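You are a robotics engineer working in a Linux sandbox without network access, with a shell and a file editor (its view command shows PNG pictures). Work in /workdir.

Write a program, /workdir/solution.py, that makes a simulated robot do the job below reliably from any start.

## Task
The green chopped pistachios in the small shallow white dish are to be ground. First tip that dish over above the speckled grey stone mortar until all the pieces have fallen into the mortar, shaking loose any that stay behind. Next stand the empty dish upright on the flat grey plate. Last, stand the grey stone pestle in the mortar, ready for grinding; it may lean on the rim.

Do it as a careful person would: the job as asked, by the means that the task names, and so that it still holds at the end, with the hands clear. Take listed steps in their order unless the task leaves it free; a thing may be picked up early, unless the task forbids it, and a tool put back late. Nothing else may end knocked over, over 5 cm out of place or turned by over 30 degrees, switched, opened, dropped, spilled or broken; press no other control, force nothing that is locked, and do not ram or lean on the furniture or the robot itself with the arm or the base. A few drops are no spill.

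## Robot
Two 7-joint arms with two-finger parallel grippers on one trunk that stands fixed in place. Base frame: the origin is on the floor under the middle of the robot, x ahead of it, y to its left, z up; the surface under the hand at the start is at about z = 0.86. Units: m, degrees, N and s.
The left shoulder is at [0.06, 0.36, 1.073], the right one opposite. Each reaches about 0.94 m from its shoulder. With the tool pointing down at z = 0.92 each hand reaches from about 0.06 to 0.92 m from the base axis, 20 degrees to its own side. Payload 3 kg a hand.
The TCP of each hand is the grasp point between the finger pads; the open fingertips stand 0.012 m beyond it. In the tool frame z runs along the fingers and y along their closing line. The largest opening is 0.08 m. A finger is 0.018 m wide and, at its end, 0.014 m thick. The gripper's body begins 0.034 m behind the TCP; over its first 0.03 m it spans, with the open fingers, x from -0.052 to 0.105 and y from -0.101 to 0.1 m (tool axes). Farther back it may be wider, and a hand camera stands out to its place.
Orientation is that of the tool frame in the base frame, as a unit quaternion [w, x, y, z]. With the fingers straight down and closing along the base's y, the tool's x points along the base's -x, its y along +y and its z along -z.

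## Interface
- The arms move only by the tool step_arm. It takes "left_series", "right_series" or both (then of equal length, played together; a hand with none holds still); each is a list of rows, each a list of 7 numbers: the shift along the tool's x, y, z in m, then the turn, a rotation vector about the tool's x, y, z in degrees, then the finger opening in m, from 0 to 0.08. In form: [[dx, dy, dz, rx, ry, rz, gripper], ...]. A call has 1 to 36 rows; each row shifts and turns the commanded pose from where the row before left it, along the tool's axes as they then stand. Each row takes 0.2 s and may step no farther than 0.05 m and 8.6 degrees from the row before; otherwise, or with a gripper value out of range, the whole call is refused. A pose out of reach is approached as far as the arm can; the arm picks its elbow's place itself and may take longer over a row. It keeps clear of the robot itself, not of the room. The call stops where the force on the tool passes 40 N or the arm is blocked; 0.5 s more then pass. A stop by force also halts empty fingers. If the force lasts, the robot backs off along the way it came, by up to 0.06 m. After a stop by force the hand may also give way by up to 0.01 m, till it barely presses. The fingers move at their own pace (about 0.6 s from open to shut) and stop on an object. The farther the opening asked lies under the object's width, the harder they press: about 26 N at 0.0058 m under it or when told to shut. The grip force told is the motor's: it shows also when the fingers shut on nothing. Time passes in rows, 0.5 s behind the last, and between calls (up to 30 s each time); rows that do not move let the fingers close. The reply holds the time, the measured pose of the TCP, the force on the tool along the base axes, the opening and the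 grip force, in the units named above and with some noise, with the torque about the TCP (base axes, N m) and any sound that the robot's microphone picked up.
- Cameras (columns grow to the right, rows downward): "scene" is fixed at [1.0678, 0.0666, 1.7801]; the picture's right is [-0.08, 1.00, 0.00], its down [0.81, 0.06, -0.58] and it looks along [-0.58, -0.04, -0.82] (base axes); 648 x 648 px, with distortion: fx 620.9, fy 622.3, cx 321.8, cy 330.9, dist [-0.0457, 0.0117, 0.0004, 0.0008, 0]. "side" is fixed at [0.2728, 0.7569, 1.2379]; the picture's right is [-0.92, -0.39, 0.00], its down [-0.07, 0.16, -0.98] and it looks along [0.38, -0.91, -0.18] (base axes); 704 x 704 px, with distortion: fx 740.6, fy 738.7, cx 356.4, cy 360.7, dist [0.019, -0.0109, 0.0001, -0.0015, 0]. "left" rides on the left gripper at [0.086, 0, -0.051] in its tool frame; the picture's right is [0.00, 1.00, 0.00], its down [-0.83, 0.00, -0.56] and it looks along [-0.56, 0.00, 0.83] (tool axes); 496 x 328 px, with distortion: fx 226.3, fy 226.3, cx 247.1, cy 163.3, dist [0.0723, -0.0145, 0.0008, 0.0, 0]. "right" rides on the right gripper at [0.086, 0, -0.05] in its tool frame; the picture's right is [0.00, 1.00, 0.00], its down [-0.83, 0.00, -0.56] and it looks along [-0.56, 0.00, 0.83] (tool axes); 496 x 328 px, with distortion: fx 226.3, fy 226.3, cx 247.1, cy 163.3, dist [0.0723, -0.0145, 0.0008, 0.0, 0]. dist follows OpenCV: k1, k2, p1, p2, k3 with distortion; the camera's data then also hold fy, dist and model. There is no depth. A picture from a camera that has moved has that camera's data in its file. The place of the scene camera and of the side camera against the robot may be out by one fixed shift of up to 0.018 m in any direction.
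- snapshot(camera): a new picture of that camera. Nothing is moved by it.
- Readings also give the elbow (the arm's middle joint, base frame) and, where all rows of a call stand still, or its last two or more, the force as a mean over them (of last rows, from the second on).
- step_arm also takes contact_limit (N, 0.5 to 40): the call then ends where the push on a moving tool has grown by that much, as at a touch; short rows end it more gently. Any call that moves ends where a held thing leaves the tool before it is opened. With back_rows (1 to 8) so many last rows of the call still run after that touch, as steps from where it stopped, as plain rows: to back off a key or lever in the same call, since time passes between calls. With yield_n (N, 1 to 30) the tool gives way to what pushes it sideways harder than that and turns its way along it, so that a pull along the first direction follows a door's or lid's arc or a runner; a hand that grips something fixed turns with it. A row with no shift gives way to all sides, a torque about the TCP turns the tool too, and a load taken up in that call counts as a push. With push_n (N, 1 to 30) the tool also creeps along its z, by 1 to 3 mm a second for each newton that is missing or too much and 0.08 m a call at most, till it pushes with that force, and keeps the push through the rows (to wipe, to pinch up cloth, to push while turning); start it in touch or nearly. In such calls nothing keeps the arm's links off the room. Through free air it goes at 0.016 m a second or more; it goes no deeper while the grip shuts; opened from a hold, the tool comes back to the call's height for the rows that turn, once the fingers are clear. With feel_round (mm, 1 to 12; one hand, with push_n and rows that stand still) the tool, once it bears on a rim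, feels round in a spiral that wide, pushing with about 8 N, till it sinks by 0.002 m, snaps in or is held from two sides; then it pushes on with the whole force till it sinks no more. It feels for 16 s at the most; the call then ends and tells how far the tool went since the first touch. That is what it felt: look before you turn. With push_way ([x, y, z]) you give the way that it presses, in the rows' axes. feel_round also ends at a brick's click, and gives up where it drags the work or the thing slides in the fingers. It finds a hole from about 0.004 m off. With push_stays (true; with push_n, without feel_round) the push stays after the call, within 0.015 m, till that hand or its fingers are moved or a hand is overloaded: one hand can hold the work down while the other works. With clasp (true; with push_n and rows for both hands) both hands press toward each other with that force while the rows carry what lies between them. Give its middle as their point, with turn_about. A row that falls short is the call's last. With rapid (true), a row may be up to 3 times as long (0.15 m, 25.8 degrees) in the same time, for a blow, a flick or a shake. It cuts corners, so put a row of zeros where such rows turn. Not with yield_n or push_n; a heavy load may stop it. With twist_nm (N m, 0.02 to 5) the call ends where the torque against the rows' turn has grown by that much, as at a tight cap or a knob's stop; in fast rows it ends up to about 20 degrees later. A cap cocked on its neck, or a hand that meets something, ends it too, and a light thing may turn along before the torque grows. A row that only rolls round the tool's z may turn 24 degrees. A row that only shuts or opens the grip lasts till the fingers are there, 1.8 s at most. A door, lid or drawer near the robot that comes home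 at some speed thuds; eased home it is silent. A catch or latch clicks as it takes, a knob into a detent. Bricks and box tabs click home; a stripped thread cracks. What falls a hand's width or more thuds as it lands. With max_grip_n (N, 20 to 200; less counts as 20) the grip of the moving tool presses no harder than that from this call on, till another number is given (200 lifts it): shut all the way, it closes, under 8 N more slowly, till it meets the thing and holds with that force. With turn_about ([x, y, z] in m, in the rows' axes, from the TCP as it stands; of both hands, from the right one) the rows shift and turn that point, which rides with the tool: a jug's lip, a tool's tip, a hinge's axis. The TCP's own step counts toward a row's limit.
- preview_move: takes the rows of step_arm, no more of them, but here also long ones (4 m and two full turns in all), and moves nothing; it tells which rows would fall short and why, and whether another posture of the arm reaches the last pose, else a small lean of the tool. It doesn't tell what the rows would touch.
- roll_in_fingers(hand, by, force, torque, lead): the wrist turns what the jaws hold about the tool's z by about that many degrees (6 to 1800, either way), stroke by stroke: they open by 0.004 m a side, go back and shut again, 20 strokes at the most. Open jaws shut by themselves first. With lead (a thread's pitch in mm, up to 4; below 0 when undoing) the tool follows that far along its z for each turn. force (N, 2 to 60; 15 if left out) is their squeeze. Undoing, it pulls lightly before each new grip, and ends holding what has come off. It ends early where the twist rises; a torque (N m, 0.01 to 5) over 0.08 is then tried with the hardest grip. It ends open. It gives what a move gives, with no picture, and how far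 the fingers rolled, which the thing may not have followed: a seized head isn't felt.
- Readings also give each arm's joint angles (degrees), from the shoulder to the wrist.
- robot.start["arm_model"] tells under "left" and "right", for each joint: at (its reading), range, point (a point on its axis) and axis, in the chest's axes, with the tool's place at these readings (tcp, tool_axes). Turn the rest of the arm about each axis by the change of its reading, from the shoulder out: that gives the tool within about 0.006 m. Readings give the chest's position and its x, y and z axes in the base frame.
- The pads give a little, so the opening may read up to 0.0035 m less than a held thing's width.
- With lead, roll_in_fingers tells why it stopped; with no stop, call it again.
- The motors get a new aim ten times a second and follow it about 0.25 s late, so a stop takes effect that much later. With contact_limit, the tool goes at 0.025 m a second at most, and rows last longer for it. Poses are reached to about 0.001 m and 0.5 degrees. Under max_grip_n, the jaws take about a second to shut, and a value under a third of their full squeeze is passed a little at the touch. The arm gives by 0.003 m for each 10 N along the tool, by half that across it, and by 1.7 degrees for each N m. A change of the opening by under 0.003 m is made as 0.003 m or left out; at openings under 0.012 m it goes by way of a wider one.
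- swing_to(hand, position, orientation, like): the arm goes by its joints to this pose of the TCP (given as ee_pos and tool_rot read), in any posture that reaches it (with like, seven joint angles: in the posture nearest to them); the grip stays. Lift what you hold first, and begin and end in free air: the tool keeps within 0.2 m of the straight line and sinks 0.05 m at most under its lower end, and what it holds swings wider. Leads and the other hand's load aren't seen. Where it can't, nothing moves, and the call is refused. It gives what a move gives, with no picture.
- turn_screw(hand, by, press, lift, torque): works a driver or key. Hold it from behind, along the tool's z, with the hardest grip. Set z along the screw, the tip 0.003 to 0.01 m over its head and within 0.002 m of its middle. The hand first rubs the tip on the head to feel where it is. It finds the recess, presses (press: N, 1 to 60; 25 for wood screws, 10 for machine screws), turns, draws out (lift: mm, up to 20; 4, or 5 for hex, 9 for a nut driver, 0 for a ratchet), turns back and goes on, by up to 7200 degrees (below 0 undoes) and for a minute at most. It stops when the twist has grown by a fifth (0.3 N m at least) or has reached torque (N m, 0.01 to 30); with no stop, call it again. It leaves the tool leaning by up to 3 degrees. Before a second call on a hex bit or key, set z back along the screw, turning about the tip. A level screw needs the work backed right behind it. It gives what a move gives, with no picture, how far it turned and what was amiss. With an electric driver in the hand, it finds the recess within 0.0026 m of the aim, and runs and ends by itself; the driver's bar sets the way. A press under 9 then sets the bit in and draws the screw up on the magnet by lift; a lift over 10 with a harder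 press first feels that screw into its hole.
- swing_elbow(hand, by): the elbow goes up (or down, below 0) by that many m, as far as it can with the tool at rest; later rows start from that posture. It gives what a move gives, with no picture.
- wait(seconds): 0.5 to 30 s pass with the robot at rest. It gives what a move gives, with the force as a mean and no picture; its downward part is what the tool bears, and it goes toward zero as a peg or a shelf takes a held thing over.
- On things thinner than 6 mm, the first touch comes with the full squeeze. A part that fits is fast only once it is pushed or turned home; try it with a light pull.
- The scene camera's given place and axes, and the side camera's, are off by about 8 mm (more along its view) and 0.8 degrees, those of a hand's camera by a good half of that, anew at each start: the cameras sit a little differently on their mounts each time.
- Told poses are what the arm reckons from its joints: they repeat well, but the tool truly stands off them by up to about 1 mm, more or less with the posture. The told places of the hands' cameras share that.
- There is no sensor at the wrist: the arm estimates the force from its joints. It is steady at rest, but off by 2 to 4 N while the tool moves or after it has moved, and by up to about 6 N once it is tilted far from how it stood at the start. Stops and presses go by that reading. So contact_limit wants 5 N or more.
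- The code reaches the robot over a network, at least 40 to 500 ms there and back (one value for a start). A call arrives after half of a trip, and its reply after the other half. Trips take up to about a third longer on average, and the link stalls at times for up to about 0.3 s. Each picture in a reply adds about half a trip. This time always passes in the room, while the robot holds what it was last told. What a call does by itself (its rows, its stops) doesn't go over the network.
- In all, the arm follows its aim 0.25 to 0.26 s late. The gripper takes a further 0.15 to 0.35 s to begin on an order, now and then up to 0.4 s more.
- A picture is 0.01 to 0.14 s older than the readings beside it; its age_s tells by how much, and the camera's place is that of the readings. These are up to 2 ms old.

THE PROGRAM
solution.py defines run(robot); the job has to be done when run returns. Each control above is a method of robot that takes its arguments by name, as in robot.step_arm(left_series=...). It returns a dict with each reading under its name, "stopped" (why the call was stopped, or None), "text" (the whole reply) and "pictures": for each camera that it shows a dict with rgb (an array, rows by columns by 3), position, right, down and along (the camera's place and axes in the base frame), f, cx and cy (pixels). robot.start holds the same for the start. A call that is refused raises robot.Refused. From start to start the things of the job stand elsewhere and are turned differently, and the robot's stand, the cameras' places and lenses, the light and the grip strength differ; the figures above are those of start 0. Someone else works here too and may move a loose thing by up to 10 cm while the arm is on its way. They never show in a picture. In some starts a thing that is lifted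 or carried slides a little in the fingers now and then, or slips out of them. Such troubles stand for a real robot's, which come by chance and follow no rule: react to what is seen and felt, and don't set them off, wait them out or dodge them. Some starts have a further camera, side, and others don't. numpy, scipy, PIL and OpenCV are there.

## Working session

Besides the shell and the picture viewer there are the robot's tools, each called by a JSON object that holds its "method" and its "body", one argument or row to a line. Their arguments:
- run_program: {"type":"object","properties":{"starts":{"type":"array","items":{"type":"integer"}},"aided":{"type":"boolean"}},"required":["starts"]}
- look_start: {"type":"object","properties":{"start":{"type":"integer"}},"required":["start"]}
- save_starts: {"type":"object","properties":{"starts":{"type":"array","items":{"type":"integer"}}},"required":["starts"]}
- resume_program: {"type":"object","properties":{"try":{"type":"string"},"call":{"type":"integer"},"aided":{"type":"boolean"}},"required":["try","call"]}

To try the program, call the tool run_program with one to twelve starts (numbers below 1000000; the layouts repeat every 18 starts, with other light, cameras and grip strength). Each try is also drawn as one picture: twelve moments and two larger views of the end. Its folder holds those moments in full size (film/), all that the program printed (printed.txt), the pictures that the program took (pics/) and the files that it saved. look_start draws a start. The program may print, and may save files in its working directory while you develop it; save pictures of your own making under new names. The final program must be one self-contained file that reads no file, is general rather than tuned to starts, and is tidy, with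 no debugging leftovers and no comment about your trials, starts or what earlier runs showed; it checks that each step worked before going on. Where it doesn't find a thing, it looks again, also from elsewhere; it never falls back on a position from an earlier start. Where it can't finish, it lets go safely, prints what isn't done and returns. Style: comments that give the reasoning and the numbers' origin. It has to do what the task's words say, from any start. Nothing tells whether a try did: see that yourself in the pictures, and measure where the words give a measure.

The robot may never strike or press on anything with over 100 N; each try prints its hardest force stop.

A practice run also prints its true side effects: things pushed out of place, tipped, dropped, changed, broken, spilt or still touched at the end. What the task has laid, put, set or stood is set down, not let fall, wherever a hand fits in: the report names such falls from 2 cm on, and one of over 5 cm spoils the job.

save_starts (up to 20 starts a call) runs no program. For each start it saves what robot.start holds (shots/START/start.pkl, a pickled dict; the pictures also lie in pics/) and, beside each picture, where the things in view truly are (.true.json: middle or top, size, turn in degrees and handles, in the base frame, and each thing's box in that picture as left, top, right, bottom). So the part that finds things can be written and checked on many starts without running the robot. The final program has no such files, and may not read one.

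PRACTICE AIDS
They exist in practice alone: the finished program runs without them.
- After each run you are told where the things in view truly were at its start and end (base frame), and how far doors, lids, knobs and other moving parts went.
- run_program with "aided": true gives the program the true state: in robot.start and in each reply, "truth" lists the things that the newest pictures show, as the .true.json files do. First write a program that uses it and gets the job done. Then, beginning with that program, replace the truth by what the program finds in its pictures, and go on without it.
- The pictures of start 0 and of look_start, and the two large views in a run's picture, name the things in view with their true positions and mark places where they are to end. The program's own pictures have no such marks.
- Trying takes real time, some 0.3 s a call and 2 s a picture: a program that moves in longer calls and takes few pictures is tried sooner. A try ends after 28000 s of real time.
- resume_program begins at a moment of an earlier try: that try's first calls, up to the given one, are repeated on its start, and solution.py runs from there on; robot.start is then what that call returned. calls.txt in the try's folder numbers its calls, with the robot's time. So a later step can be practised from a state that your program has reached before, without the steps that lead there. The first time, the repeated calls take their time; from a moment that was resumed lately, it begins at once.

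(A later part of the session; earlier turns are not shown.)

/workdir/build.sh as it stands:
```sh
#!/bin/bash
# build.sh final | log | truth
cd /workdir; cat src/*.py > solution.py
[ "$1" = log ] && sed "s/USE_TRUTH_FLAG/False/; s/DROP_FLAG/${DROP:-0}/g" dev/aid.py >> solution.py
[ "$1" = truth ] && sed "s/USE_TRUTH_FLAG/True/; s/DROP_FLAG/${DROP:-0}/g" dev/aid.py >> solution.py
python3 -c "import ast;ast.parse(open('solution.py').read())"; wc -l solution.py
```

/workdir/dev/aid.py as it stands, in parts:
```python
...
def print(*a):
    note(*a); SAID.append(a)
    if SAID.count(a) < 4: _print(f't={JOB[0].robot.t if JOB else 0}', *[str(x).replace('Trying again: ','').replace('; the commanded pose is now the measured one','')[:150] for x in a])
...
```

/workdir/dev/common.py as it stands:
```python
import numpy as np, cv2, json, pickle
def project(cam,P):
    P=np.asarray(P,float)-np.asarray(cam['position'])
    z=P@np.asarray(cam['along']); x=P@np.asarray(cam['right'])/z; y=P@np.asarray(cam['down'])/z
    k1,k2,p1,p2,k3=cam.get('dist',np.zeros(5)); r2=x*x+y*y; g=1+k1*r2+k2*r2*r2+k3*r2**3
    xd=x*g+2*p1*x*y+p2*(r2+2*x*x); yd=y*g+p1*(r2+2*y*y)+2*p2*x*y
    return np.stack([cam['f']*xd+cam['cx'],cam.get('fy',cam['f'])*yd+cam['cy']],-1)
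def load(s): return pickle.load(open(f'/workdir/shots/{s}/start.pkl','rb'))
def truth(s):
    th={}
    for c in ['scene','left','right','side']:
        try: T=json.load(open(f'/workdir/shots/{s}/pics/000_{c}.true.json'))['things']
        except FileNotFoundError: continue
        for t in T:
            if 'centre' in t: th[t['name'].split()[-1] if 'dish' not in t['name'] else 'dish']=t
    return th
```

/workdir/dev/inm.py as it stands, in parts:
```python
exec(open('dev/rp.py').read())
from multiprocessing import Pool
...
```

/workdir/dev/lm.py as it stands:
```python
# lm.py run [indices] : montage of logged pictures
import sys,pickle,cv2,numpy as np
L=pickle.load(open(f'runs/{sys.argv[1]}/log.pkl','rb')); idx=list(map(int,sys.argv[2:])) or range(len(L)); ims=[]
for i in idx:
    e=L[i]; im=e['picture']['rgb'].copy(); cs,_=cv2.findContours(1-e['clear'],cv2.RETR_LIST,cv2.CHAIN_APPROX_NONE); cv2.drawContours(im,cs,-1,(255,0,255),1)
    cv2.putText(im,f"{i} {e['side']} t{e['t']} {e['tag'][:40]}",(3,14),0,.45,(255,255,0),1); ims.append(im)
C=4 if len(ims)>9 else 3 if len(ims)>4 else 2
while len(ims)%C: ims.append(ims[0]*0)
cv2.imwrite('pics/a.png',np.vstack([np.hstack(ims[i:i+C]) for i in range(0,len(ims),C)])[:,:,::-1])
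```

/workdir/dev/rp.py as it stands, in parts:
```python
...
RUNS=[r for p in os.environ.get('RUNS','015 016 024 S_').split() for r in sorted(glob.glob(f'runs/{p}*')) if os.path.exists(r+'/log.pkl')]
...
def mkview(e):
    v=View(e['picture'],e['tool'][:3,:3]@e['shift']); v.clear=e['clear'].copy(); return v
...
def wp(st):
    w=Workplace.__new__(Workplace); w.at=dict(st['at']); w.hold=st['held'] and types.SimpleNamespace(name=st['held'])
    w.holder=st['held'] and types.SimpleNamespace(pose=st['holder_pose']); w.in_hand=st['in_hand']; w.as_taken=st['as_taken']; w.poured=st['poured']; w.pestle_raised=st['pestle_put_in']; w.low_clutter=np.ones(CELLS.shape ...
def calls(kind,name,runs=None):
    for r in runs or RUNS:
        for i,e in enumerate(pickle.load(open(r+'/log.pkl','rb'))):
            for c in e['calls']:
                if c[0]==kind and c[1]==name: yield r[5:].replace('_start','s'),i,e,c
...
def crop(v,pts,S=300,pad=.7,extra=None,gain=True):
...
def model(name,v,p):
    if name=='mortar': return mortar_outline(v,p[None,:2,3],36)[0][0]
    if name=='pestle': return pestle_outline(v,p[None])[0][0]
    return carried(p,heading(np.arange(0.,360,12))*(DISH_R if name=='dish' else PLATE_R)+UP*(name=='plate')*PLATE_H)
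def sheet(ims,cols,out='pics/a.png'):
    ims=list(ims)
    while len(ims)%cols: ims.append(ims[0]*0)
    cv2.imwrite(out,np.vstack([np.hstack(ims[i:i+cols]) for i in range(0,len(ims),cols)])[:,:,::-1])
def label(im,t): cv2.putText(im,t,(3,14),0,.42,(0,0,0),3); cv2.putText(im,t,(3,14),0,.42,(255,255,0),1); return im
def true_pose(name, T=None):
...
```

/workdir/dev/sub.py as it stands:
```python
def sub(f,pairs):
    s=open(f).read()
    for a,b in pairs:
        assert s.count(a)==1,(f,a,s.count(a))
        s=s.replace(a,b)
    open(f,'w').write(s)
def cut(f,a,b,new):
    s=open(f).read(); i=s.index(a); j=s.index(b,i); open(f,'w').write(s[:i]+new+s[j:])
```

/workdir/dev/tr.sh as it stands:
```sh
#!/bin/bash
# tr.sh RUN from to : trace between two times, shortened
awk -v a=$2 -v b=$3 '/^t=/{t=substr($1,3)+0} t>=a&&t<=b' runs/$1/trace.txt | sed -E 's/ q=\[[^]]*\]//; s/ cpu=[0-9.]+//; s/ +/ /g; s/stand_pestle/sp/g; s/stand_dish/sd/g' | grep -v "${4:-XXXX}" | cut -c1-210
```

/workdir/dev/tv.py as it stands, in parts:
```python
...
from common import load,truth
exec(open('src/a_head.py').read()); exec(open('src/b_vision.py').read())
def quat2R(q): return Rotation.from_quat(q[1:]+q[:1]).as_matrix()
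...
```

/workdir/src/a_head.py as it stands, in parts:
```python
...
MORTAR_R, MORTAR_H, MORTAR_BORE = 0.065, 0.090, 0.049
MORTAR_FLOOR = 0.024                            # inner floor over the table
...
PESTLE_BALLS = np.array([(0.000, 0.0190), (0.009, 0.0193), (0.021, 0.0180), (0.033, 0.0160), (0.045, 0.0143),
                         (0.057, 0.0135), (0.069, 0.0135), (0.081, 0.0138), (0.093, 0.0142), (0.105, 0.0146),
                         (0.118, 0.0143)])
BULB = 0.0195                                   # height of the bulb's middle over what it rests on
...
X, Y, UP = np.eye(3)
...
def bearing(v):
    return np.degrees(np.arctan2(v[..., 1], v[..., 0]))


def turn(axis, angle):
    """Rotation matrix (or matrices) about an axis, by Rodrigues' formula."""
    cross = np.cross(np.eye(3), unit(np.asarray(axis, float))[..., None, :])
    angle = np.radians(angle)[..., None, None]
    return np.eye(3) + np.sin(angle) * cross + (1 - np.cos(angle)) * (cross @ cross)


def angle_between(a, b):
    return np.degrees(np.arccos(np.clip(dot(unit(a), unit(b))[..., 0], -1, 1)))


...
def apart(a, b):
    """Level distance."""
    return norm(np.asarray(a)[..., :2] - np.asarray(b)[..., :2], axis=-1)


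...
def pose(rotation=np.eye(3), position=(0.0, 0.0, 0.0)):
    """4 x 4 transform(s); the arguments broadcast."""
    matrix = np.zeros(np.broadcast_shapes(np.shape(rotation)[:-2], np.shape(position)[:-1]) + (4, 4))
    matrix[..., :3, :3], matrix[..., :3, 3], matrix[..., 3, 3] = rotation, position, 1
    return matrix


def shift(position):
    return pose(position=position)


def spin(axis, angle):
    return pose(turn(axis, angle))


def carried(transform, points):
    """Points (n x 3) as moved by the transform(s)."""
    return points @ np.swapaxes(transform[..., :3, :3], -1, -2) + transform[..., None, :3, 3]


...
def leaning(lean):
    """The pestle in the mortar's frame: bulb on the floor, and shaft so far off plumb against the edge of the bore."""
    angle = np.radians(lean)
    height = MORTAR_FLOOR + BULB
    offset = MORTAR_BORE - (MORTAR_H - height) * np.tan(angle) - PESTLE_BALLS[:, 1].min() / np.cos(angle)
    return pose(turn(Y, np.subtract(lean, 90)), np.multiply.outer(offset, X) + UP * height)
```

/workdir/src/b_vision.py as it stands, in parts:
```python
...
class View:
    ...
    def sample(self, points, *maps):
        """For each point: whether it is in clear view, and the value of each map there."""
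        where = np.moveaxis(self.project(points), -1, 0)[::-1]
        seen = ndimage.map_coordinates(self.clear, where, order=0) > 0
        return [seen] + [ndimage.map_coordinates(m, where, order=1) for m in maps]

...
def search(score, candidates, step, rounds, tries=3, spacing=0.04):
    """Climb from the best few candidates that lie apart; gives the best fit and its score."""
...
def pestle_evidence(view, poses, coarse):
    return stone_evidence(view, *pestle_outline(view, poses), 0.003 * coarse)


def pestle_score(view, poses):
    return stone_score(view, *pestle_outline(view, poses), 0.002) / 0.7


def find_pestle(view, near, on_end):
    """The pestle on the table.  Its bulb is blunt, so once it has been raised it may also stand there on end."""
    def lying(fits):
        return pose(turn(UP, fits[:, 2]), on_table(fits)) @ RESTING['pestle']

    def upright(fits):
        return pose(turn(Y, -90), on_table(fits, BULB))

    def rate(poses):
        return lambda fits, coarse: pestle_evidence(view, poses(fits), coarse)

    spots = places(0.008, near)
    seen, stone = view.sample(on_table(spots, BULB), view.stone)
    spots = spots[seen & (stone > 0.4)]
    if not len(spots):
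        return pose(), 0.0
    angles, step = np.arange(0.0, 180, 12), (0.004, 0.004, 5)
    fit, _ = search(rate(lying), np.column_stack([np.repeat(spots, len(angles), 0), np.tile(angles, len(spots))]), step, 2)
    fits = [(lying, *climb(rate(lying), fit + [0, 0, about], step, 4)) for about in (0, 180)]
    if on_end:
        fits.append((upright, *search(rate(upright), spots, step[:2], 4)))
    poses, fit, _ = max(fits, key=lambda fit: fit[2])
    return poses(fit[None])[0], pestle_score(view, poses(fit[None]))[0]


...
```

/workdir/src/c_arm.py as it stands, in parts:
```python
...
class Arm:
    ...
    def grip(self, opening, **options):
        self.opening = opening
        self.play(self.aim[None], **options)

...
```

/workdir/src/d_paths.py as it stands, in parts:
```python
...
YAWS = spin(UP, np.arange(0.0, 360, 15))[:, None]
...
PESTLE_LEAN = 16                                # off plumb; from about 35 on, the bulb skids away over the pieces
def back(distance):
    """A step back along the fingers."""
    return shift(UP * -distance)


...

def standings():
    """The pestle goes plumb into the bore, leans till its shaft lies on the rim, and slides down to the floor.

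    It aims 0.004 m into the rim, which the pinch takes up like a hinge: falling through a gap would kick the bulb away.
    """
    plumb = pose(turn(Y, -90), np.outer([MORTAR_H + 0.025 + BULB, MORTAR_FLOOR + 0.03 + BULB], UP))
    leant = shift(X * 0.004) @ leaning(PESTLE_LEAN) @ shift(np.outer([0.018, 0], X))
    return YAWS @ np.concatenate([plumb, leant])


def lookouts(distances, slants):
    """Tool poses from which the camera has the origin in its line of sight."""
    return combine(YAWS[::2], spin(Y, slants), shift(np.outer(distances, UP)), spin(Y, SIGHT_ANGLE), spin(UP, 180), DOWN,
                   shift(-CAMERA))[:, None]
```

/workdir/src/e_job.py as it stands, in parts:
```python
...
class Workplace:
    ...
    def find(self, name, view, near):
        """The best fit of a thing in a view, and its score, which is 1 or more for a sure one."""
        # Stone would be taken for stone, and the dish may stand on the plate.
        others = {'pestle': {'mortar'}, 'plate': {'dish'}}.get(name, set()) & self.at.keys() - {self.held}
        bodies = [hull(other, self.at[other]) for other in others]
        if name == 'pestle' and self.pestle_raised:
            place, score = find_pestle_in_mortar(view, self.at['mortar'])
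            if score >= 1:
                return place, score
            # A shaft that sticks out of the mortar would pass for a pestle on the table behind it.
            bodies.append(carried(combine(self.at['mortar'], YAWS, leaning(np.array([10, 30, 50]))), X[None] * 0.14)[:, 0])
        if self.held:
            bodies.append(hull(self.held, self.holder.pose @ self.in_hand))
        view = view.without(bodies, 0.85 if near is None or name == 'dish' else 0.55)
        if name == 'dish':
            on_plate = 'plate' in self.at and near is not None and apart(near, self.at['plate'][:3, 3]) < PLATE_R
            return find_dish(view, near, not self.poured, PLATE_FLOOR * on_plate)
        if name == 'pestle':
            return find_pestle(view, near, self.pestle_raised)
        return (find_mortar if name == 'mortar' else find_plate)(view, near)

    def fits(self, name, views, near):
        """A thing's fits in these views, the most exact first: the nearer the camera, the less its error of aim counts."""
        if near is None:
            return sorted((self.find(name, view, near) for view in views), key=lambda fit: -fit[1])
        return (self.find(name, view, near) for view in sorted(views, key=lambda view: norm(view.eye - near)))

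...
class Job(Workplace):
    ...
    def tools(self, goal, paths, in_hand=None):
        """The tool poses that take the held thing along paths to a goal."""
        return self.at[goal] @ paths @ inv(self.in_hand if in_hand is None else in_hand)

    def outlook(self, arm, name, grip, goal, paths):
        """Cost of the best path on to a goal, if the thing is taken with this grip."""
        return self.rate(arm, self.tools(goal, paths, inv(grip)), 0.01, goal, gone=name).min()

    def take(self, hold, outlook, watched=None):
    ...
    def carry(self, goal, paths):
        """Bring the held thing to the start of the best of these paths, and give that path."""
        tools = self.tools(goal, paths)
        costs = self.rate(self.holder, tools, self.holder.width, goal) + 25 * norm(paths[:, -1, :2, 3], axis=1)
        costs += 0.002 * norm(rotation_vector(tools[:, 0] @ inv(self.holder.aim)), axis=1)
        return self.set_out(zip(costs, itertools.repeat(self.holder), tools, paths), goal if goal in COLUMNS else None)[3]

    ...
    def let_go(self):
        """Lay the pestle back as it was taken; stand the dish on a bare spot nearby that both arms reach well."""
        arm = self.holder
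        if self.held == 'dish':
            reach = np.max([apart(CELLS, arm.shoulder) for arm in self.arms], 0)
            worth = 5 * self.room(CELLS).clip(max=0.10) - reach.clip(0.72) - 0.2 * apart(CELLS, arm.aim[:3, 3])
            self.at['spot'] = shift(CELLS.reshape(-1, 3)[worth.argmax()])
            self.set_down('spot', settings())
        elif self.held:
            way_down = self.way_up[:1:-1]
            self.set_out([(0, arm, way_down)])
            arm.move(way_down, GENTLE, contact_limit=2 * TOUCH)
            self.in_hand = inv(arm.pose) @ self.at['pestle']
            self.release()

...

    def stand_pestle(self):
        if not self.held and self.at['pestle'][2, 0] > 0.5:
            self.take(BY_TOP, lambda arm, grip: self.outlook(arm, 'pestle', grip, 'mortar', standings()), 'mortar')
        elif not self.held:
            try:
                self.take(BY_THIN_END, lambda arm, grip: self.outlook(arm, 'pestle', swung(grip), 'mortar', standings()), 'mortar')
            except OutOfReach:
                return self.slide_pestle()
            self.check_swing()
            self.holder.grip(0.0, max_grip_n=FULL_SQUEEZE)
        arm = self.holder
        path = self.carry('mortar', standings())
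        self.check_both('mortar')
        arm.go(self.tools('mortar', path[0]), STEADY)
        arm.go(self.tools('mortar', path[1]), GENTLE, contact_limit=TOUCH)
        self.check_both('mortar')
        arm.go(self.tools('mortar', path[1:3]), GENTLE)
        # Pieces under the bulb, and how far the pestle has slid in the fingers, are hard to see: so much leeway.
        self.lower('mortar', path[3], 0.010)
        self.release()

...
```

```bash
cd /workdir && dev/tr.sh 027_start69 121 290 'stand_by\|grip<\|swing\|release' | cut -c1-200 | sed -E 's/ F=\[[^]]*\]//'; python3 dev/lm.py 027_start69 19 20 21 22 23 24 25 26 27
```

```text
 find pestle #22 left q=1.40 err=[-2.1 2.2 -1.9] p=[0.595 0.369 0.88 ]
t=130.4 l set_out<take<sp n=19 p=[0.6249, 0.2504, 1.0119] w=0.0562 G=0.0 
 find pestle #24 left q=1.42 err=[-0.6 1.2 -1.9] p=[0.595 0.368 0.88 ]
t=133.7 l take<sp n=5 p=[0.6271, 0.2556, 0.9164] w=0.0562 G=0.1 
 find pestle #25 left q=1.34 err=[-4.6 3.8 -1.9] p=[0.659 0.302 0.88 ]
Trying again: the pestle is no longer where it was.
t=137.6 l recover n=6 p=[0.6279, 0.251, 1.0192] w=0.0711 G=0.1 
t=143.4 l set_out<take<slide_pestle<sp n=11 p=[0.6814, 0.2534, 1.0173] w=0.0711 G=0.1 
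 find pestle #26 left q=1.35 err=[-0.1 1.8 -1.9] p=[0.664 0.3 0.88 ]
t=146.9 l take<slide_pestle<sp n=5 p=[0.6846, 0.2549, 0.9226] w=0.0661 G=0.1 
 find pestle #27 left q=1.35 err=[ 0.4 2.9 -1.9] p=[0.665 0.302 0.88 ]
t=148.4 l take<slide_pestle<sp n=1 p=[0.6855, 0.256, 0.9223] w=0.0661 G=0.1 
t=150.8 l take<slide_pestle<sp n=7 p=[0.6845, 0.2582, 0.8824] w=0.0661 G=0.1 
t=155.8 l take<slide_pestle<sp n=14 p=[0.6561, 0.322, 0.8827] w=0.0304 G=45.3 held err=[-0.5 2.4 -2.7] tilt=17 
 find pestle #28 left q=1.34 err=[ 0.5 1. -1.9] p=[0.638 0.365 0.88 ]
t=164.7 l set_out<take<sp n=10 p=[0.6857, 0.2529, 1.0112] w=0.0665 G=0.1 
 find pestle #30 left q=1.41 err=[-1.1 4. -1.9] p=[0.636 0.368 0.88 ]
t=168.2 l take<sp n=5 p=[0.6839, 0.2608, 0.916] w=0.0562 G=0.0 
 find pestle #31 left q=1.30 err=[-3.1 4.6 -1.9] p=[0.636 0.369 0.88 ]
t=169.7 l take<sp n=1 p=[0.6798, 0.2602, 0.9168] w=0.0562 G=0.0 
t=172.0 l take<sp n=7 p=[0.679, 0.2619, 0.8765] w=0.0562 G=0.1 
t=182.5 l take<sp n=36 p=[0.6361, 0.3689, 1.0192] w=0.0274 G=18.1 held err=[-4. 12.1 -3.6] tilt=100 
t=183.4 l take<sp n=1 p=[0.6343, 0.3742, 1.0212] w=0.0274 G=18.8 held err=[-4. 12.1 -4.4] tilt=102 
 held pestle #32 q=1.00 err=[ 0.1 -0.5 -3. ] moved=[-24.7 0. 6.2]
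Trying again: there is no way for the hand to its next place.
t=187.1 l recover n=6 p=[0.6342, 0.3738, 1.1379] w=0.0274 G=44.5 held err=[ 1.2 -1.1 -3.3] tilt=102 
t=189.3 l set_out<let_go<recover n=6 p=[0.6343, 0.374, 1.021] w=0.0274 G=44.2 held err=[ 1.4 -1. -3.1] tilt=102 
t=193.5 l let_go<recover n=36 p=[0.6603, 0.31, 0.9936] w=0.027 G=43.9 held err=[ 4.8 -7.5 -6.6] tilt=72 stopped in row 15 (left hand): the force on the tool changed by as much as wa
 find pestle #33 left q=1.32 err=[-0.1 2.6 -1.9] p=[0.658 0.313 0.88 ]
t=213.1 l set_out<take<sp n=19 p=[0.7044, 0.2023, 1.0099] w=0.0559 G=0.1 
 find pestle #35 left q=1.28 err=[-1.6 3.7 -1.9] p=[0.659 0.315 0.88 ]
t=216.4 l take<sp n=5 p=[0.6992, 0.2047, 0.9166] w=0.0559 G=0.1 
 find pestle #36 left q=1.02 err=[ 16.9 -36.4 -1.9] p=[0.719 0.17 0.88 ]
Trying again: the pestle is no longer where it was.
t=220.3 l recover n=6 p=[0.6998, 0.2011, 1.0199] w=0.0711 G=0.1 
t=223.7 l set_out<take<sp n=11 p=[0.6715, 0.2809, 1.0107] w=0.0711 G=0.0 
 find pestle #37 left q=1.32 err=[-0.1 0.7 -1.9] p=[0.659 0.311 0.88 ]
Trying again: the pestle is no longer where it was.
t=229.0 l set_out<take<sp n=11 p=[0.7038, 0.1991, 1.0111] w=0.0559 G=0.1 
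 find pestle #38 left q=1.42 err=[-2.1 7.1 -1.9] p=[0.701 0.214 0.88 ]
Trying again: the pestle is no longer where it was.
t=233.8 l set_out<take<sp n=11 p=[0.652, 0.3243, 1.0108] w=0.0559 G=0.0 
 find pestle #39 left q=1.26 err=[-0.1 0.2 -1.9] p=[0.659 0.311 0.88 ]
Trying again: the pestle is no longer where it was.
t=238.6 l set_out<take<sp n=11 p=[0.7033, 0.1991, 1.0113] w=0.0559 G=0.0 
 find pestle #40 left q=1.25 err=[-0.6 4.2 -1.9] p=[0.658 0.314 0.88 ]
t=241.8 l take<sp n=5 p=[0.7021, 0.2062, 0.9174] w=0.0559 G=0.0 
 find pestle #41 left q=1.30 err=[ 1.4 1.3 -1.9] p=[0.662 0.312 0.88 ]
t=243.3 l take<sp n=1 p=[0.7021, 0.2024, 0.917] w=0.0559 G=0.0 
t=245.6 l take<sp n=7 p=[0.7019, 0.2035, 0.8766] w=0.0559 G=0.0 
t=256.3 l take<sp n=36 p=[0.661, 0.3129, 1.0185] w=0.0274 G=18.6 held err=[-2.4 7.8 3.7] tilt=98 
t=257.2 l take<sp n=1 p=[0.6601, 0.3181, 1.0206] w=0.0274 G=18.5 held err=[-2.6 8.6 3.1] tilt=100 
 held pestle #42 q=1.00 err=[ 1.4 -2.1 4. ] moved=[-20.5 0. 5.5]
t=266.9 l set_out<carry<sp n=35 p=[0.7806, 0.1037, 1.1181] w=0.0274 G=44.3 held err=[1.4 4.6 3.3] tilt=91 
 find mortar #43 left q=1.77 err=[0.3 2. 0. ] p=[0.787 0.11 0.86 ]
t=268.8 l sp n=1 p=[0.7841, 0.1032, 1.1165] w=0.0274 G=44.2 held err=[1.3 4.6 3.7] tilt=91 
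t=271.9 l sp n=11 p=[0.7837, 0.1026, 1.0552] w=0.0274 G=44.4 held err=[1.9 4. 3.4] tilt=91 
 find mortar #45 left q=1.33 err=[0. 2. 0.] p=[0.787 0.11 0.86 ]
t=276.1 l sp n=13 p=[0.8137, 0.1594, 1.039] w=0.0274 G=44.6 held err=[3.1 6.3 1.9] tilt=74 
t=278.0 l lower<sp n=5 p=[0.8151, 0.1569, 1.0233] w=0.0274 G=44.1 held err=[3.6 9.1 1.1] tilt=72 stopped in row 5 (left hand): the force on the tool changed by as much as was asked;
 find pestle #47 left q=1.41 err=[ 1. 2.4 -3.2] p=[0.792 0.119 0.904]
 find dish #50 right q=1.92 err=[ 1. -2.4 3. ] p=[ 0.601 -0.176 0.898]
 find mortar #52 right q=1.09 err=[-3.2 -1.2 0. ] p=[0.784 0.107 0.86 ]
 find pestle #54 right q=1.34 err=[-3.8 1.6 1.1] p=[0.794 0.127 0.904]
 find plate #56 right q=2.10 err=[ 0.2 -1.5 0. ] p=[ 0.601 -0.174 0.86 ]
The job is done.
```

View /workdir/pics/a.png

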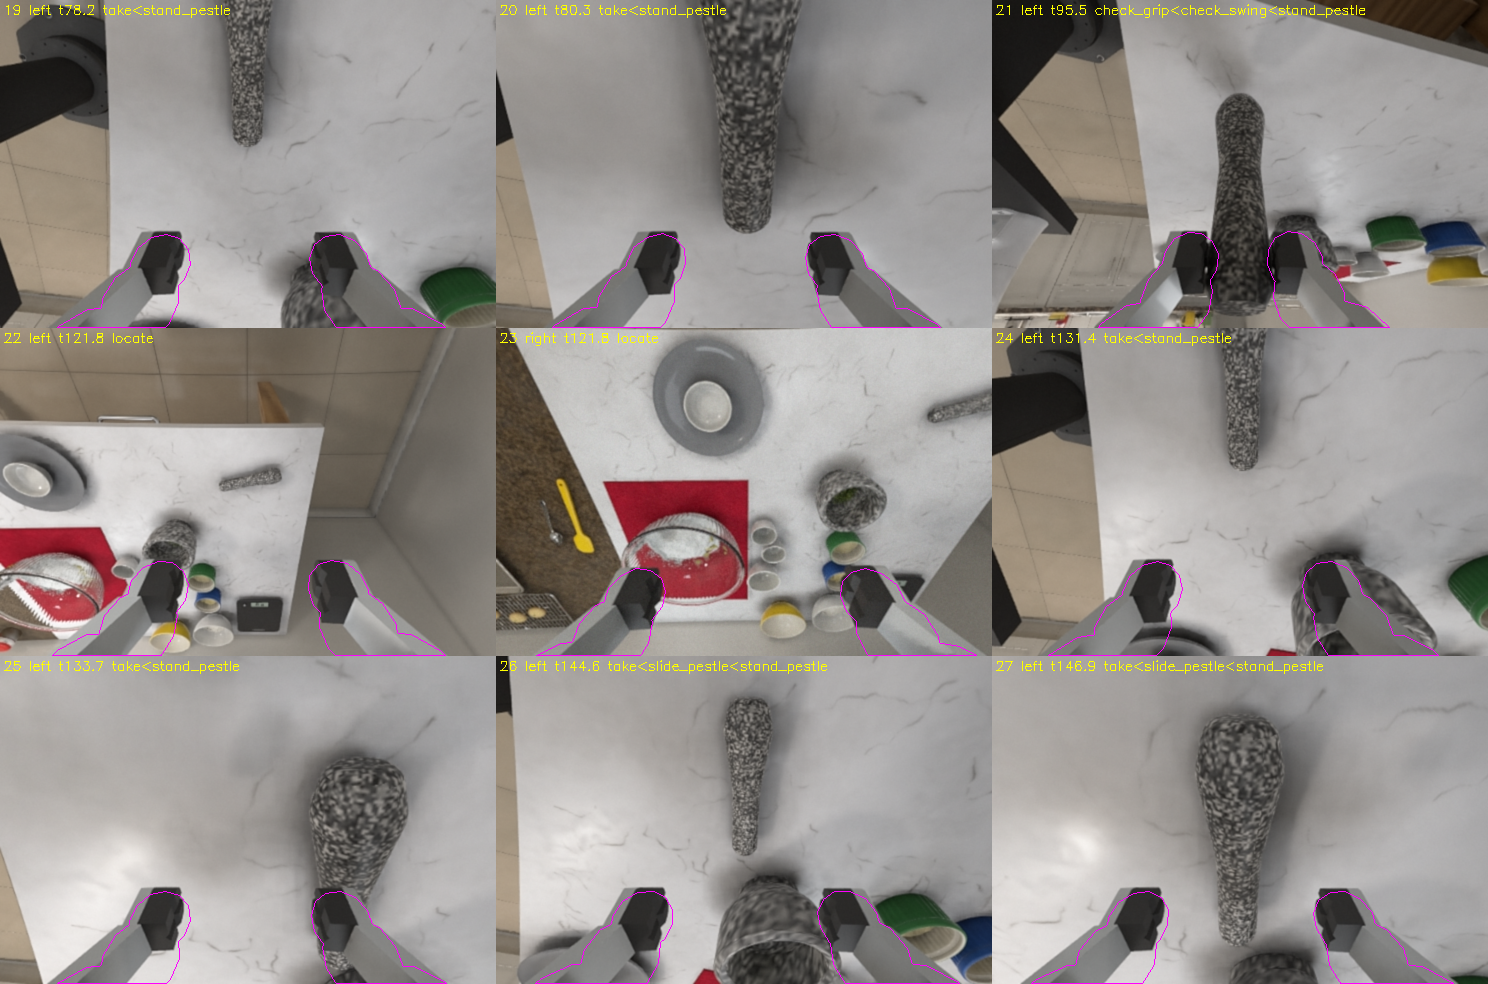

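```bash
cd /workdir && cat > dev/flip.py <<'E'
exec(open('dev/rp.py').read())
from multiprocessing import Pool
_climb=climb; REC=[]
def climb(score,g,s,r):
    o=_climb(score,g,s,r)
    if r==4 and len(g)==3: REC.append(o)
    return o
def one(r):
    out=[]
    for r,i,e,c in calls('find','pestle',[r]):
        t=e['truth']['pestle']
        if t['centre'][2]>.89: continue
        v=mkview(e); w=wp(c[3]); w.pestle_raised=False; REC.clear(); p,q=w.find('pestle',v,c[2])
        if q<.5 or len(REC)<2: continue
        T=true_pose('pestle',e['truth']); az=bearing(T[:3,0]); da=[abs((f[0][2]-az+180)%360-180) for f in REC[:2]]
        k=int(np.argmin(da))
        if da[k]>20 or apart(REC[k][0],t['centre'])>.03: continue
        x=dict(r=r,i=i,q=q,gap=REC[k][1]-REC[1-k][1],vis=v.sample(model('pestle',v,T))[0].mean(),tag=e['tag'][:14],dist=norm(v.eye-t['centre']))
        if x['gap']<.03: x['im']=label(crop(v,model('pestle',v,p),S=300,extra=model('pestle',v,T)),f"{r}#{i} q{q:.2f} gap{x['gap']:.2f} {x['tag']}")
        out.append(x)
    return out
with Pool(2) as P: R=sum(P.map(one,RUNS,1),[])
for lo,hi in((0,.7),(.7,.85),(.85,1.1)):
  for a,b in((0,.19),(.19,.3),(.3,2)):
    A=[x['gap'] for x in R if lo<=x['vis']<hi and a<x['dist']<b]
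    if A: print(lo,hi,a,b,len(A),np.round(np.percentile(A,[0,5,25,50,100]),2))
ims=[x['im'] for x in R if 'im' in x]
if ims: print(len(ims)); sheet(ims[:20],5)
E
export OMP_NUM_THREADS=1; time RUNS="015 016 024 025 026 027 S_" python3 dev/flip.py
```

```text
0 0.7 0 0.19 35 [-0.02  0.01  0.06  0.1   0.18]
0 0.7 0.19 0.3 7 [-0.04 -0.01  0.08  0.13  0.21]
0 0.7 0.3 2 8 [-0.05 -0.05 -0.03 -0.01  0.13]
0.7 0.85 0 0.19 15 [0.04 0.06 0.09 0.18 0.26]
0.7 0.85 0.19 0.3 7 [-0.06 -0.03  0.05  0.12  0.22]
0.7 0.85 0.3 2 4 [0.09 0.1  0.11 0.15 0.19]
0.85 1.1 0 0.19 37 [0.03 0.05 0.14 0.26 0.47]
0.85 1.1 0.19 0.3 88 [-0.03  0.04  0.11  0.2   0.41]
0.85 1.1 0.3 2 156 [-0.15  0.03  0.17  0.25  0.78]
26
real	1m9.682s
user	2m9.908s
sys	0m7.534s
```

View /workdir/pics/a.png

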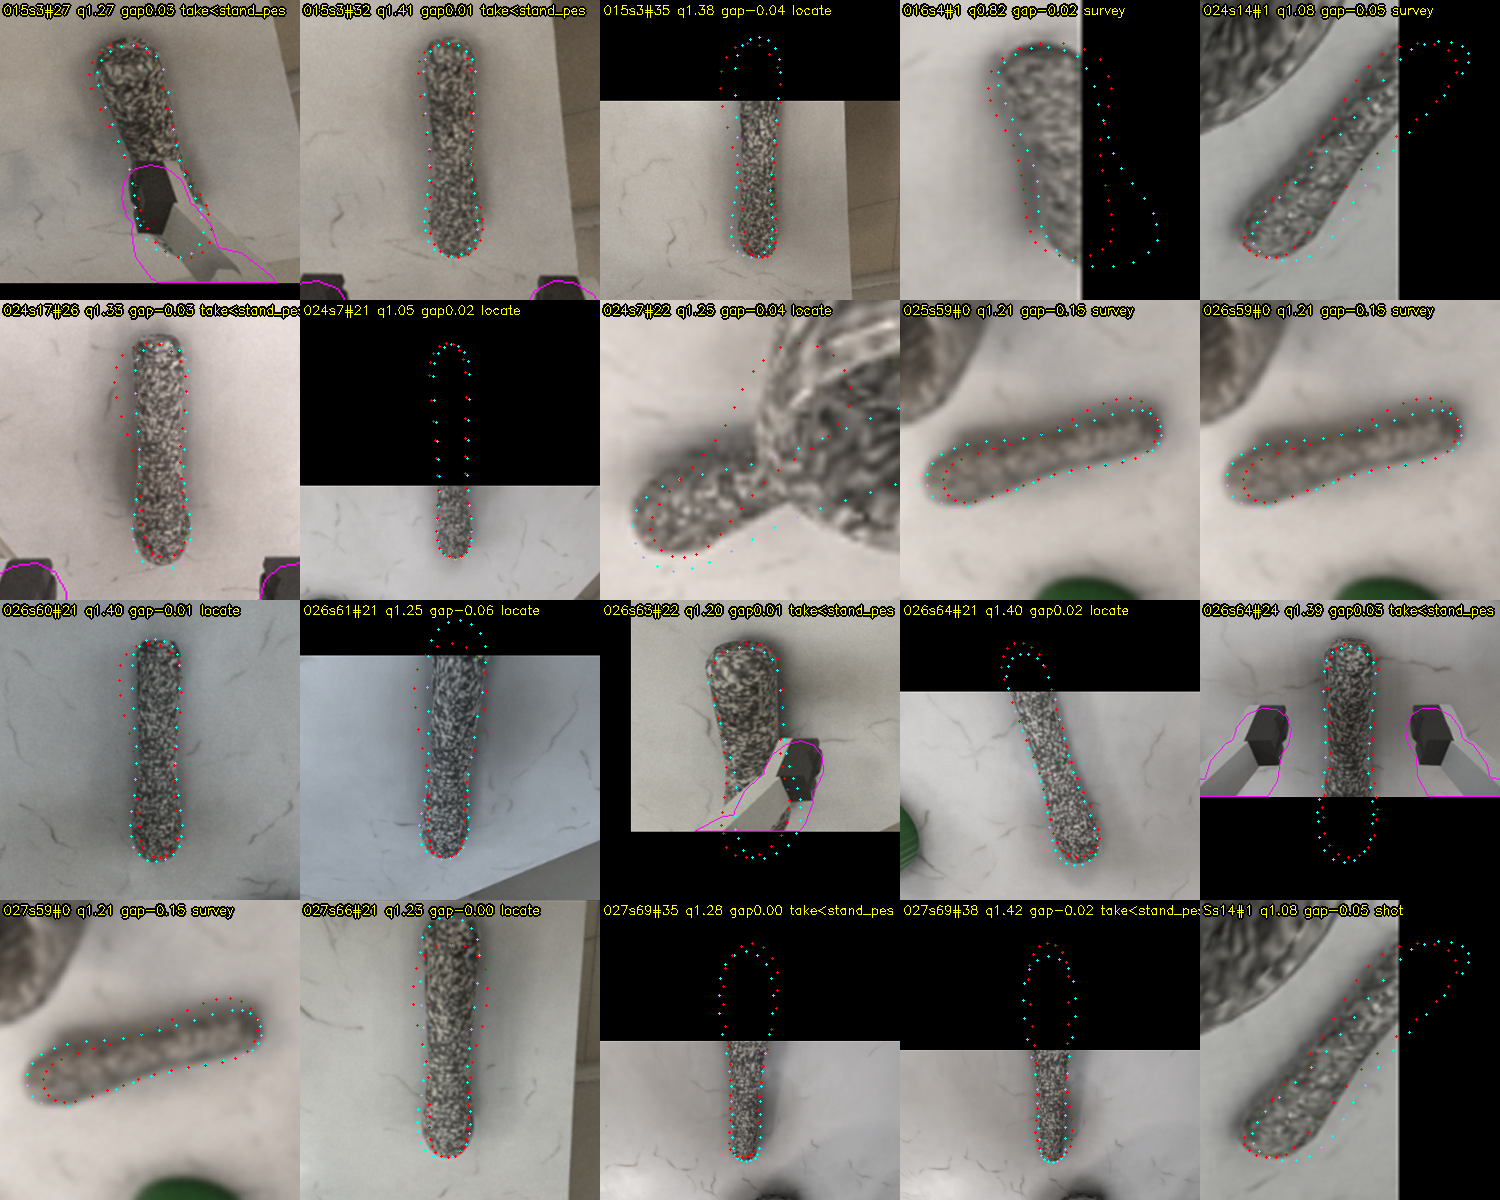

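```bash
cd /workdir && python3 - <<'E'
exec(open('dev/sub.py').read())
sub('src/b_vision.py',[('def find_pestle(view, near, on_end):','def find_pestle(view, near, last, on_end):'),
('''    fits = [(lying, *climb(rate(lying), fit + [0, 0, about], step, 4)) for about in (0, 180)]
    if on_end:
        fits.append((upright, *search(rate(upright), spots, step[:2], 4)))
    poses, fit, _ = max(fits, key=lambda fit: fit[2])
    return poses(fit[None])[0], pestle_score(view, poses(fit[None]))[0]
''','''    poses = lying(np.array([climb(rate(lying), fit + [0, 0, about], step, 4)[0] for about in (0, 180)]))
    if on_end:
        poses = np.concatenate([poses, upright(search(rate(upright), spots, step[:2], 4)[0][None])])
    # Its shadow may pass for the bulb; so if both ends fit about alike, it is taken to point as it last did.
    best = np.argmax(pestle_evidence(view, poses, 1 / 8) + 0.025 * poses[:, :3, 0] @ last[:3, 0])
    return poses[best], pestle_score(view, poses)[best]
''')])
sub('src/e_job.py',[('return find_pestle(view, near, self.pestle_raised)',"return find_pestle(view, near, self.at.get(name, np.zeros((4, 4))), self.pestle_raised)"),
('''    def outlook(self, arm, name, grip, goal, paths):
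        """Cost of the best path on to a goal, if the thing is taken with this grip."""
        return self.rate(arm, self.tools(goal, paths, inv(grip)), 0.01, goal, gone=name).min()
''','''    def outlook(self, arm, name, grip, goal, paths):
        """Cost of the best path on to a goal, if the thing is taken with this grip."""
        return np.min(self.rate(arm, self.tools(goal, paths, inv(grip)), 0.01, goal, gone=name) + makeshift(paths))
'''),
("self.holder.width, goal) + 25 * norm(paths[:, -1, :2, 3], axis=1)","self.holder.width, goal) + makeshift(paths)"),
('''            way_down = self.way_up[:1:-1]
''','''            # Till the bulb is down, the hand makes up for a swing that differs from the planned one.
            way_down = self.way_up[:1:-1].copy()
            way_down[:3] = way_down[:3] @ self.as_taken @ inv(self.in_hand)
''')])
cut('src/d_paths.py','def standings():','def lookouts(','''def standings():
    """The pestle goes plumb into the bore, leans till its shaft lies on the rim, and slides down to the floor.

    It aims 0.004 m into the rim, which the pinch takes up like a hinge: falling through a gap would kick the bulb away.
    It may lean either way in that hinge, and to spare reach it may lean already as it goes in.
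    """
    leant = shift(X * 0.004) @ leaning(PESTLE_LEAN) @ shift(np.outer([0.018, 0], X))
    bulbs = np.outer([MORTAR_H + 0.025 + BULB, MORTAR_FLOOR + 0.03 + BULB], UP)
    paths = [YAWS @ np.concatenate([pose(turn(Y, lean - 90), bulbs), leant]) for lean in (0, PESTLE_LEAN)]
    return np.concatenate([path @ spin(X, roll) for path in paths for roll in (0, 180)])


def makeshift(paths):
    """A cost for each path, by how far it departs from the first in the thing's tilt at the start and place at the end."""
    return 0.15 * angle_between(paths[:, 0, 2, :3], paths[0, 0, 2, :3]) + 25 * norm(paths[:, -1, :2, 3], axis=1)


''')
E
cat > /tmp/t.py <<'E'
exec(open('dev/rp.py').read())
S=standings(); print(S.shape); np.set_printoptions(precision=3,suppress=True)
for k in (0,24,48,72): print(S[k,:,:3,3],S[k,:,:3,0][:,0], makeshift(S)[k])
# shaft clearance at the rim during the leaning entry
for z in (0.1345,.1,.0735):
    p=pose(turn(Y,16-90),UP*z); b=carried(p,np.outer(PESTLE_BALLS[:,0],X)); print(z,min(np.hypot(MORTAR_BORE-x[0],max(x[2]-MORTAR_H,0))-r for x,r in zip(b,PESTLE_BALLS[:,1])))
E
python3 /tmp/t.py; cat dev/fake.py | head -40
```

```text
(96, 4, 4, 4)
[[0.    0.    0.134]
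 [0.    0.    0.073]
 [0.031 0.    0.061]
 [0.026 0.    0.043]] [0.    0.    0.276 0.276] 0.640557429452095
[[0.    0.    0.134]
 [0.    0.    0.073]
 [0.031 0.    0.061]
 [0.026 0.    0.043]] [0.    0.    0.276 0.276] 0.640557429452095
[[0.    0.    0.134]
 [0.    0.    0.073]
 [0.031 0.    0.061]
 [0.026 0.    0.043]] [0.276 0.276 0.276 0.276] 3.040557429452094
[[0.    0.    0.134]
 [0.    0.    0.073]
 [0.031 0.    0.061]
 [0.026 0.    0.043]] [0.276 0.276 0.276 0.276] 3.040557429452094
0.1345 0.04719101147436863
0.1 0.030819007945472193
0.0735 0.0253685827119513
"""kinematic stand-in for the robot, to exercise the planner offline"""
import sys,os,time; sys.path.insert(0,'dev'); from common import load,truth
src=open('solution.py').read(); G={}; exec(compile(src,'solution.py','exec'),G); globals().update(G); os.makedirs('/tmp/fake',exist_ok=True)
class Fake:
    class Refused(Exception): pass
    def __init__(s,n,moves={}):
        s.start=load(n); s.T=truth(n)
        for k,d in moves.items():
            s.T[k]['centre']=list(np.add(s.T[k]['centre'],d))
            if k=='pestle': s.T[k]['handles']=[list(np.add(s.T[k]['handles'][0],d))]
        s.start['truth']=list(s.T.values()); s.arm={h:Arm(s,h) for h in('left','right')}; s.t=0; s.held=None
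    def run(s,k,do):
        h='left' if 'left_series' in k else 'right'; a=s.arm[h]; p=a.pose; q=a.joints[None]; short=False
        for r in k[h+'_series']:
            if do: assert norm(r[:3])<.0501 and norm(r[3:6])<8.61,r
            p=p@pose(Rotation.from_rotvec(r[3:6],degrees=True).as_matrix(),r[:3]); q,m=a.solve(p[None],q,10); short|=m[0]>.002
        if not do: return {'text':'fall short' if short else 'ok'}
        a.pose=p; a.joints=q[0]; s.t+=.5+.2*len(k[h+'_series']); w=r[6]
        if w==0 and not s.held:
            n=min(('dish','pestle'),key=lambda n:apart(s.T[n]['centre'],p[:3,3])); s.held=(h,n,inv(p)@true_pose(n,s.T))
        elif s.held and s.held[0]==h:
            j=G['JOB'][0]; n=s.held[1]
            if w>0: s.held=None
            else:
                P=p@j.in_hand
                if n=='dish': s.T[n]=dict(s.T[n],centre=list(P[:3,3]-P[:3,2]*.0145))
                else:
                    s.T[n]=dict(s.T[n],centre=list(P[:3,3]+P[:3,0]*PESTLE_MIDDLE),handles=[list(P[:3,3]+P[:3,0]*.09)])
        if w==0: w={'dish':.0045,'pestle':.027}[s.held[1]]
        return {'t':round(s.t,1),'text':'','stopped':None,h+'_ee_pos':np.round(p[:3,3],3).tolist(),h+'_tool_rot':np.roll(Rotation.from_matrix(p[:3,:3]).as_quat(),1),h+'_joint angles':q[0].round().tolist(),h+'_width':w,h+'_grip_force':0,h+'_force':0,'truth':list(s.T.values())}
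    def step_arm(s,**k): return s.run(k,True)
    def swing_to(s,hand,position,orientation,like):
        a=s.arm[hand]; a.pose=a.rest; a.joints=np.array(like); s.t+=4; h=hand
        return {'t':round(s.t,1),'text':'','stopped':None,h+'_ee_pos':list(position),h+'_tool_rot':list(orientation),h+'_joint angles':like,h+'_width':.05,'truth':list(s.T.values())}
    def preview_move(s,**k): return s.run(k,False)
    def snapshot(s,camera): return {'pictures':s.start['pictures']}
if __name__=='__main__':
    import io,contextlib
    for n in map(int,sys.argv[2:]):
        f=Fake(n); t=time.time(); b=io.StringIO(); cwd=os.getcwd(); os.chdir('/tmp/fake')
```

```bash
cd /workdir && python3 - <<'E'
exec(open('dev/sub.py').read())
sub('src/d_paths.py',[("paths = [YAWS @ np.concatenate([pose(turn(Y, lean - 90), bulbs), leant]) for lean in (0, PESTLE_LEAN)]",
"paths = [YAWS @ np.concatenate([pose(turn(Y, lean - 90), bulbs - X * room), leant]) for lean, room in ((0, 0), (PESTLE_LEAN, 0.012))]"),
("and to spare reach it may lean already as it goes in.","and to spare reach it may lean already as it goes in, with room to swing back.")])
E
for r in 027_start68 027_start70 027_start71; do grep -A14 "held pestle" runs/$r/trace.txt | tail -14 | sed -E 's/ q=\[[^]]*\]//; s/ cpu=[0-9.]+//; s/ +/ /g; s/stand_pestle/sp/g' | grep -v "find mortar\|stand_by" | cut -c1-150; echo; done
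```

```text
t=123.9 l grip<sp n=1 p=[0.6722, 0.4203, 1.0211] w=0.0273 G=29.7 F=[0.3, -1.3, -5.7] held err=[-1.3 2.2 4.2] tilt=98 
t=130.2 l set_out<carry<sp n=26 p=[0.5659, 0.1476, 1.1186] w=0.0273 G=30.2 F=[-0.6, -0.4, -2.8] held err=[-2. 1.4 4.1] tilt=94 
t=132.6 l sp n=1 p=[0.5656, 0.1479, 1.1157] w=0.0273 G=29.9 F=[-0.1, -0.1, -4.4] held err=[-2.3 0.7 4.2] tilt=94 
t=135.9 l sp n=11 p=[0.5658, 0.1482, 1.0553] w=0.0273 G=30.0 F=[-1.4, -1.6, -4.4] held err=[-2.1 1. 4.8] tilt=94 
t=140.5 l sp n=12 p=[0.5035, 0.1315, 1.0401] w=0.0273 G=30.3 F=[-0.1, 0.3, -3.7] held err=[-5.8 0.5 3.1] tilt=83 
t=142.3 l lower<sp n=5 p=[0.5067, 0.1323, 1.0264] w=0.0273 G=29.5 F=[-0.3, -0.2, -2.3] held err=[-6.6 0.3 3.4] tilt=83 stopped in row 4 (left hand): t
t=143.8 l grip<release<sp n=1 p=[0.5054, 0.1318, 1.0263] w=0.0563 G=0.1 F=[-1.0, 1.2, -2.1] 
t=145.7 l release<sp n=5 p=[0.5022, 0.131, 1.0756] w=0.0563 G=0.1 F=[-0.3, -0.4, -1.3] 
t=146.9 l release<sp n=2 p=[0.5025, 0.1308, 1.1059] w=0.0563 G=0.0 F=[0.4, -1.2, -1.9] 
 find pestle #28 left q=0.00 err=[ 6.4 -44.7 -7. ] p=[0.544 0.096 0.88 ]
 find pestle #29 right q=1.42 err=[ 0.6 1.4 -1.3] p=[0.58 0.149 0.904]
t=149.7 l swing_home<retire<inspect n=3 p=[0.502, 0.1314, 1.1599] w=0.0563 G=0.1 F=[-0.8, -0.5, -0.6] 

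t=188.5 l grip<sp n=1 p=[0.6656, 0.2928, 1.0205] w=0.0273 G=22.2 F=[2.2, 0.2, -4.2] held err=[-3.1 -2.3 1.3] tilt=91 
t=193.3 l set_out<carry<sp n=17 p=[0.6042, 0.1652, 1.1161] w=0.0273 G=22.3 F=[2.0, 0.2, -2.9] held err=[-2.5 -1.1 1.9] tilt=93 
t=195.3 l sp n=1 p=[0.6034, 0.1633, 1.1165] w=0.0273 G=21.5 F=[1.9, -0.2, -3.7] held err=[-2.3 -1. 2.3] tilt=93 
t=198.5 l sp n=11 p=[0.6038, 0.1623, 1.0551] w=0.0273 G=22.0 F=[1.5, 0.2, -4.7] held err=[-2.9 -1. 1.9] tilt=93 
t=203.0 l sp n=13 p=[0.6502, 0.1172, 1.0404] w=0.0273 G=22.1 F=[1.0, 1.4, -3.0] held err=[ 1.2 -4.9 0.7] tilt=99 
t=205.0 l lower<sp n=5 p=[0.6465, 0.1198, 1.0207] w=0.0273 G=22.3 F=[2.9, 0.2, -3.6] held err=[ 2.7 -5.6 -0. ] tilt=99 stopped in row 5 (left hand): t
t=206.4 l grip<release<sp n=1 p=[0.6465, 0.1198, 1.0211] w=0.0563 G=0.2 F=[2.4, 0.0, -1.9] 
t=208.2 l release<sp n=5 p=[0.6474, 0.1186, 1.0712] w=0.0563 G=0.0 F=[2.8, 0.1, -2.1] 
t=209.4 l release<sp n=2 p=[0.6471, 0.1186, 1.1009] w=0.0563 G=0.1 F=[1.8, -1.6, -3.4] 
 find pestle #40 left q=1.41 err=[-1.9 -2.2 1.7] p=[0.594 0.17 0.904]
t=211.7 l swing_home<retire<inspect n=3 p=[0.6476, 0.1182, 1.1602] w=0.0563 G=0.2 F=[2.5, 0.4, -1.4] 
t=214.2 swing left None

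t=123.5 l grip<sp n=1 p=[0.6049, 0.2863, 1.0207] w=0.0273 G=20.5 F=[-1.7, -0.9, -1.2] held err=[ 1.8 -0.1 -0.4] tilt=103 
t=129.4 l set_out<carry<sp n=26 p=[0.599, 0.085, 1.1185] w=0.0273 G=20.1 F=[-0.8, -1.5, -0.9] held err=[ 3.1 -0.2 -0.5] tilt=90 
t=130.8 l sp n=1 p=[0.5995, 0.0846, 1.1166] w=0.0273 G=20.7 F=[-0.5, -1.2, -2.1] held err=[ 3. -0.2 -0.5] tilt=90 
t=133.9 l sp n=11 p=[0.6002, 0.0855, 1.0555] w=0.0273 G=20.3 F=[-0.7, 0.0, -3.7] held err=[ 2.7 -0.3 -0.6] tilt=90 
t=137.7 l sp n=13 p=[0.6618, 0.069, 1.0402] w=0.0273 G=20.2 F=[-2.2, -0.6, -2.2] held err=[ 5.6 -0.9 -2.2] tilt=71 
t=139.6 l lower<sp n=5 p=[0.6585, 0.0696, 1.0189] w=0.0273 G=20.3 F=[-0.4, -0.4, -1.5] held err=[ 7.3 -1.3 -3.5] tilt=69 stopped in row 5 (left hand):
t=140.8 l grip<release<sp n=1 p=[0.6584, 0.0696, 1.0191] w=0.0563 G=0.1 F=[-0.4, 0.0, 0.2] 
t=142.5 l release<sp n=5 p=[0.6717, 0.0659, 1.0666] w=0.0563 G=0.1 F=[-0.3, -0.8, 0.9] 
t=143.5 l release<sp n=2 p=[0.6528, 0.0744, 1.0962] w=0.0563 G=0.1 F=[-2.1, 0.1, 1.4] 
 find pestle #30 left q=1.24 err=[ 1.5 0.2 -2.6] p=[0.616 0.081 0.904]
t=145.3 l swing_home<retire<inspect n=4 p=[0.6216, 0.0896, 1.1606] w=0.0563 G=0.1 F=[0.1, -0.1, 0.2] 
t=147.3 swing left None
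```

```bash
cd /workdir && sed -i 's/^PESTLE_LEAN = 16  .*/PESTLE_LEAN = 21                                # off plumb: steeper, the bulb meets the wall; flatter, it skids away/' src/d_paths.py && ./build.sh log
```

```text
1610 solution.py
```

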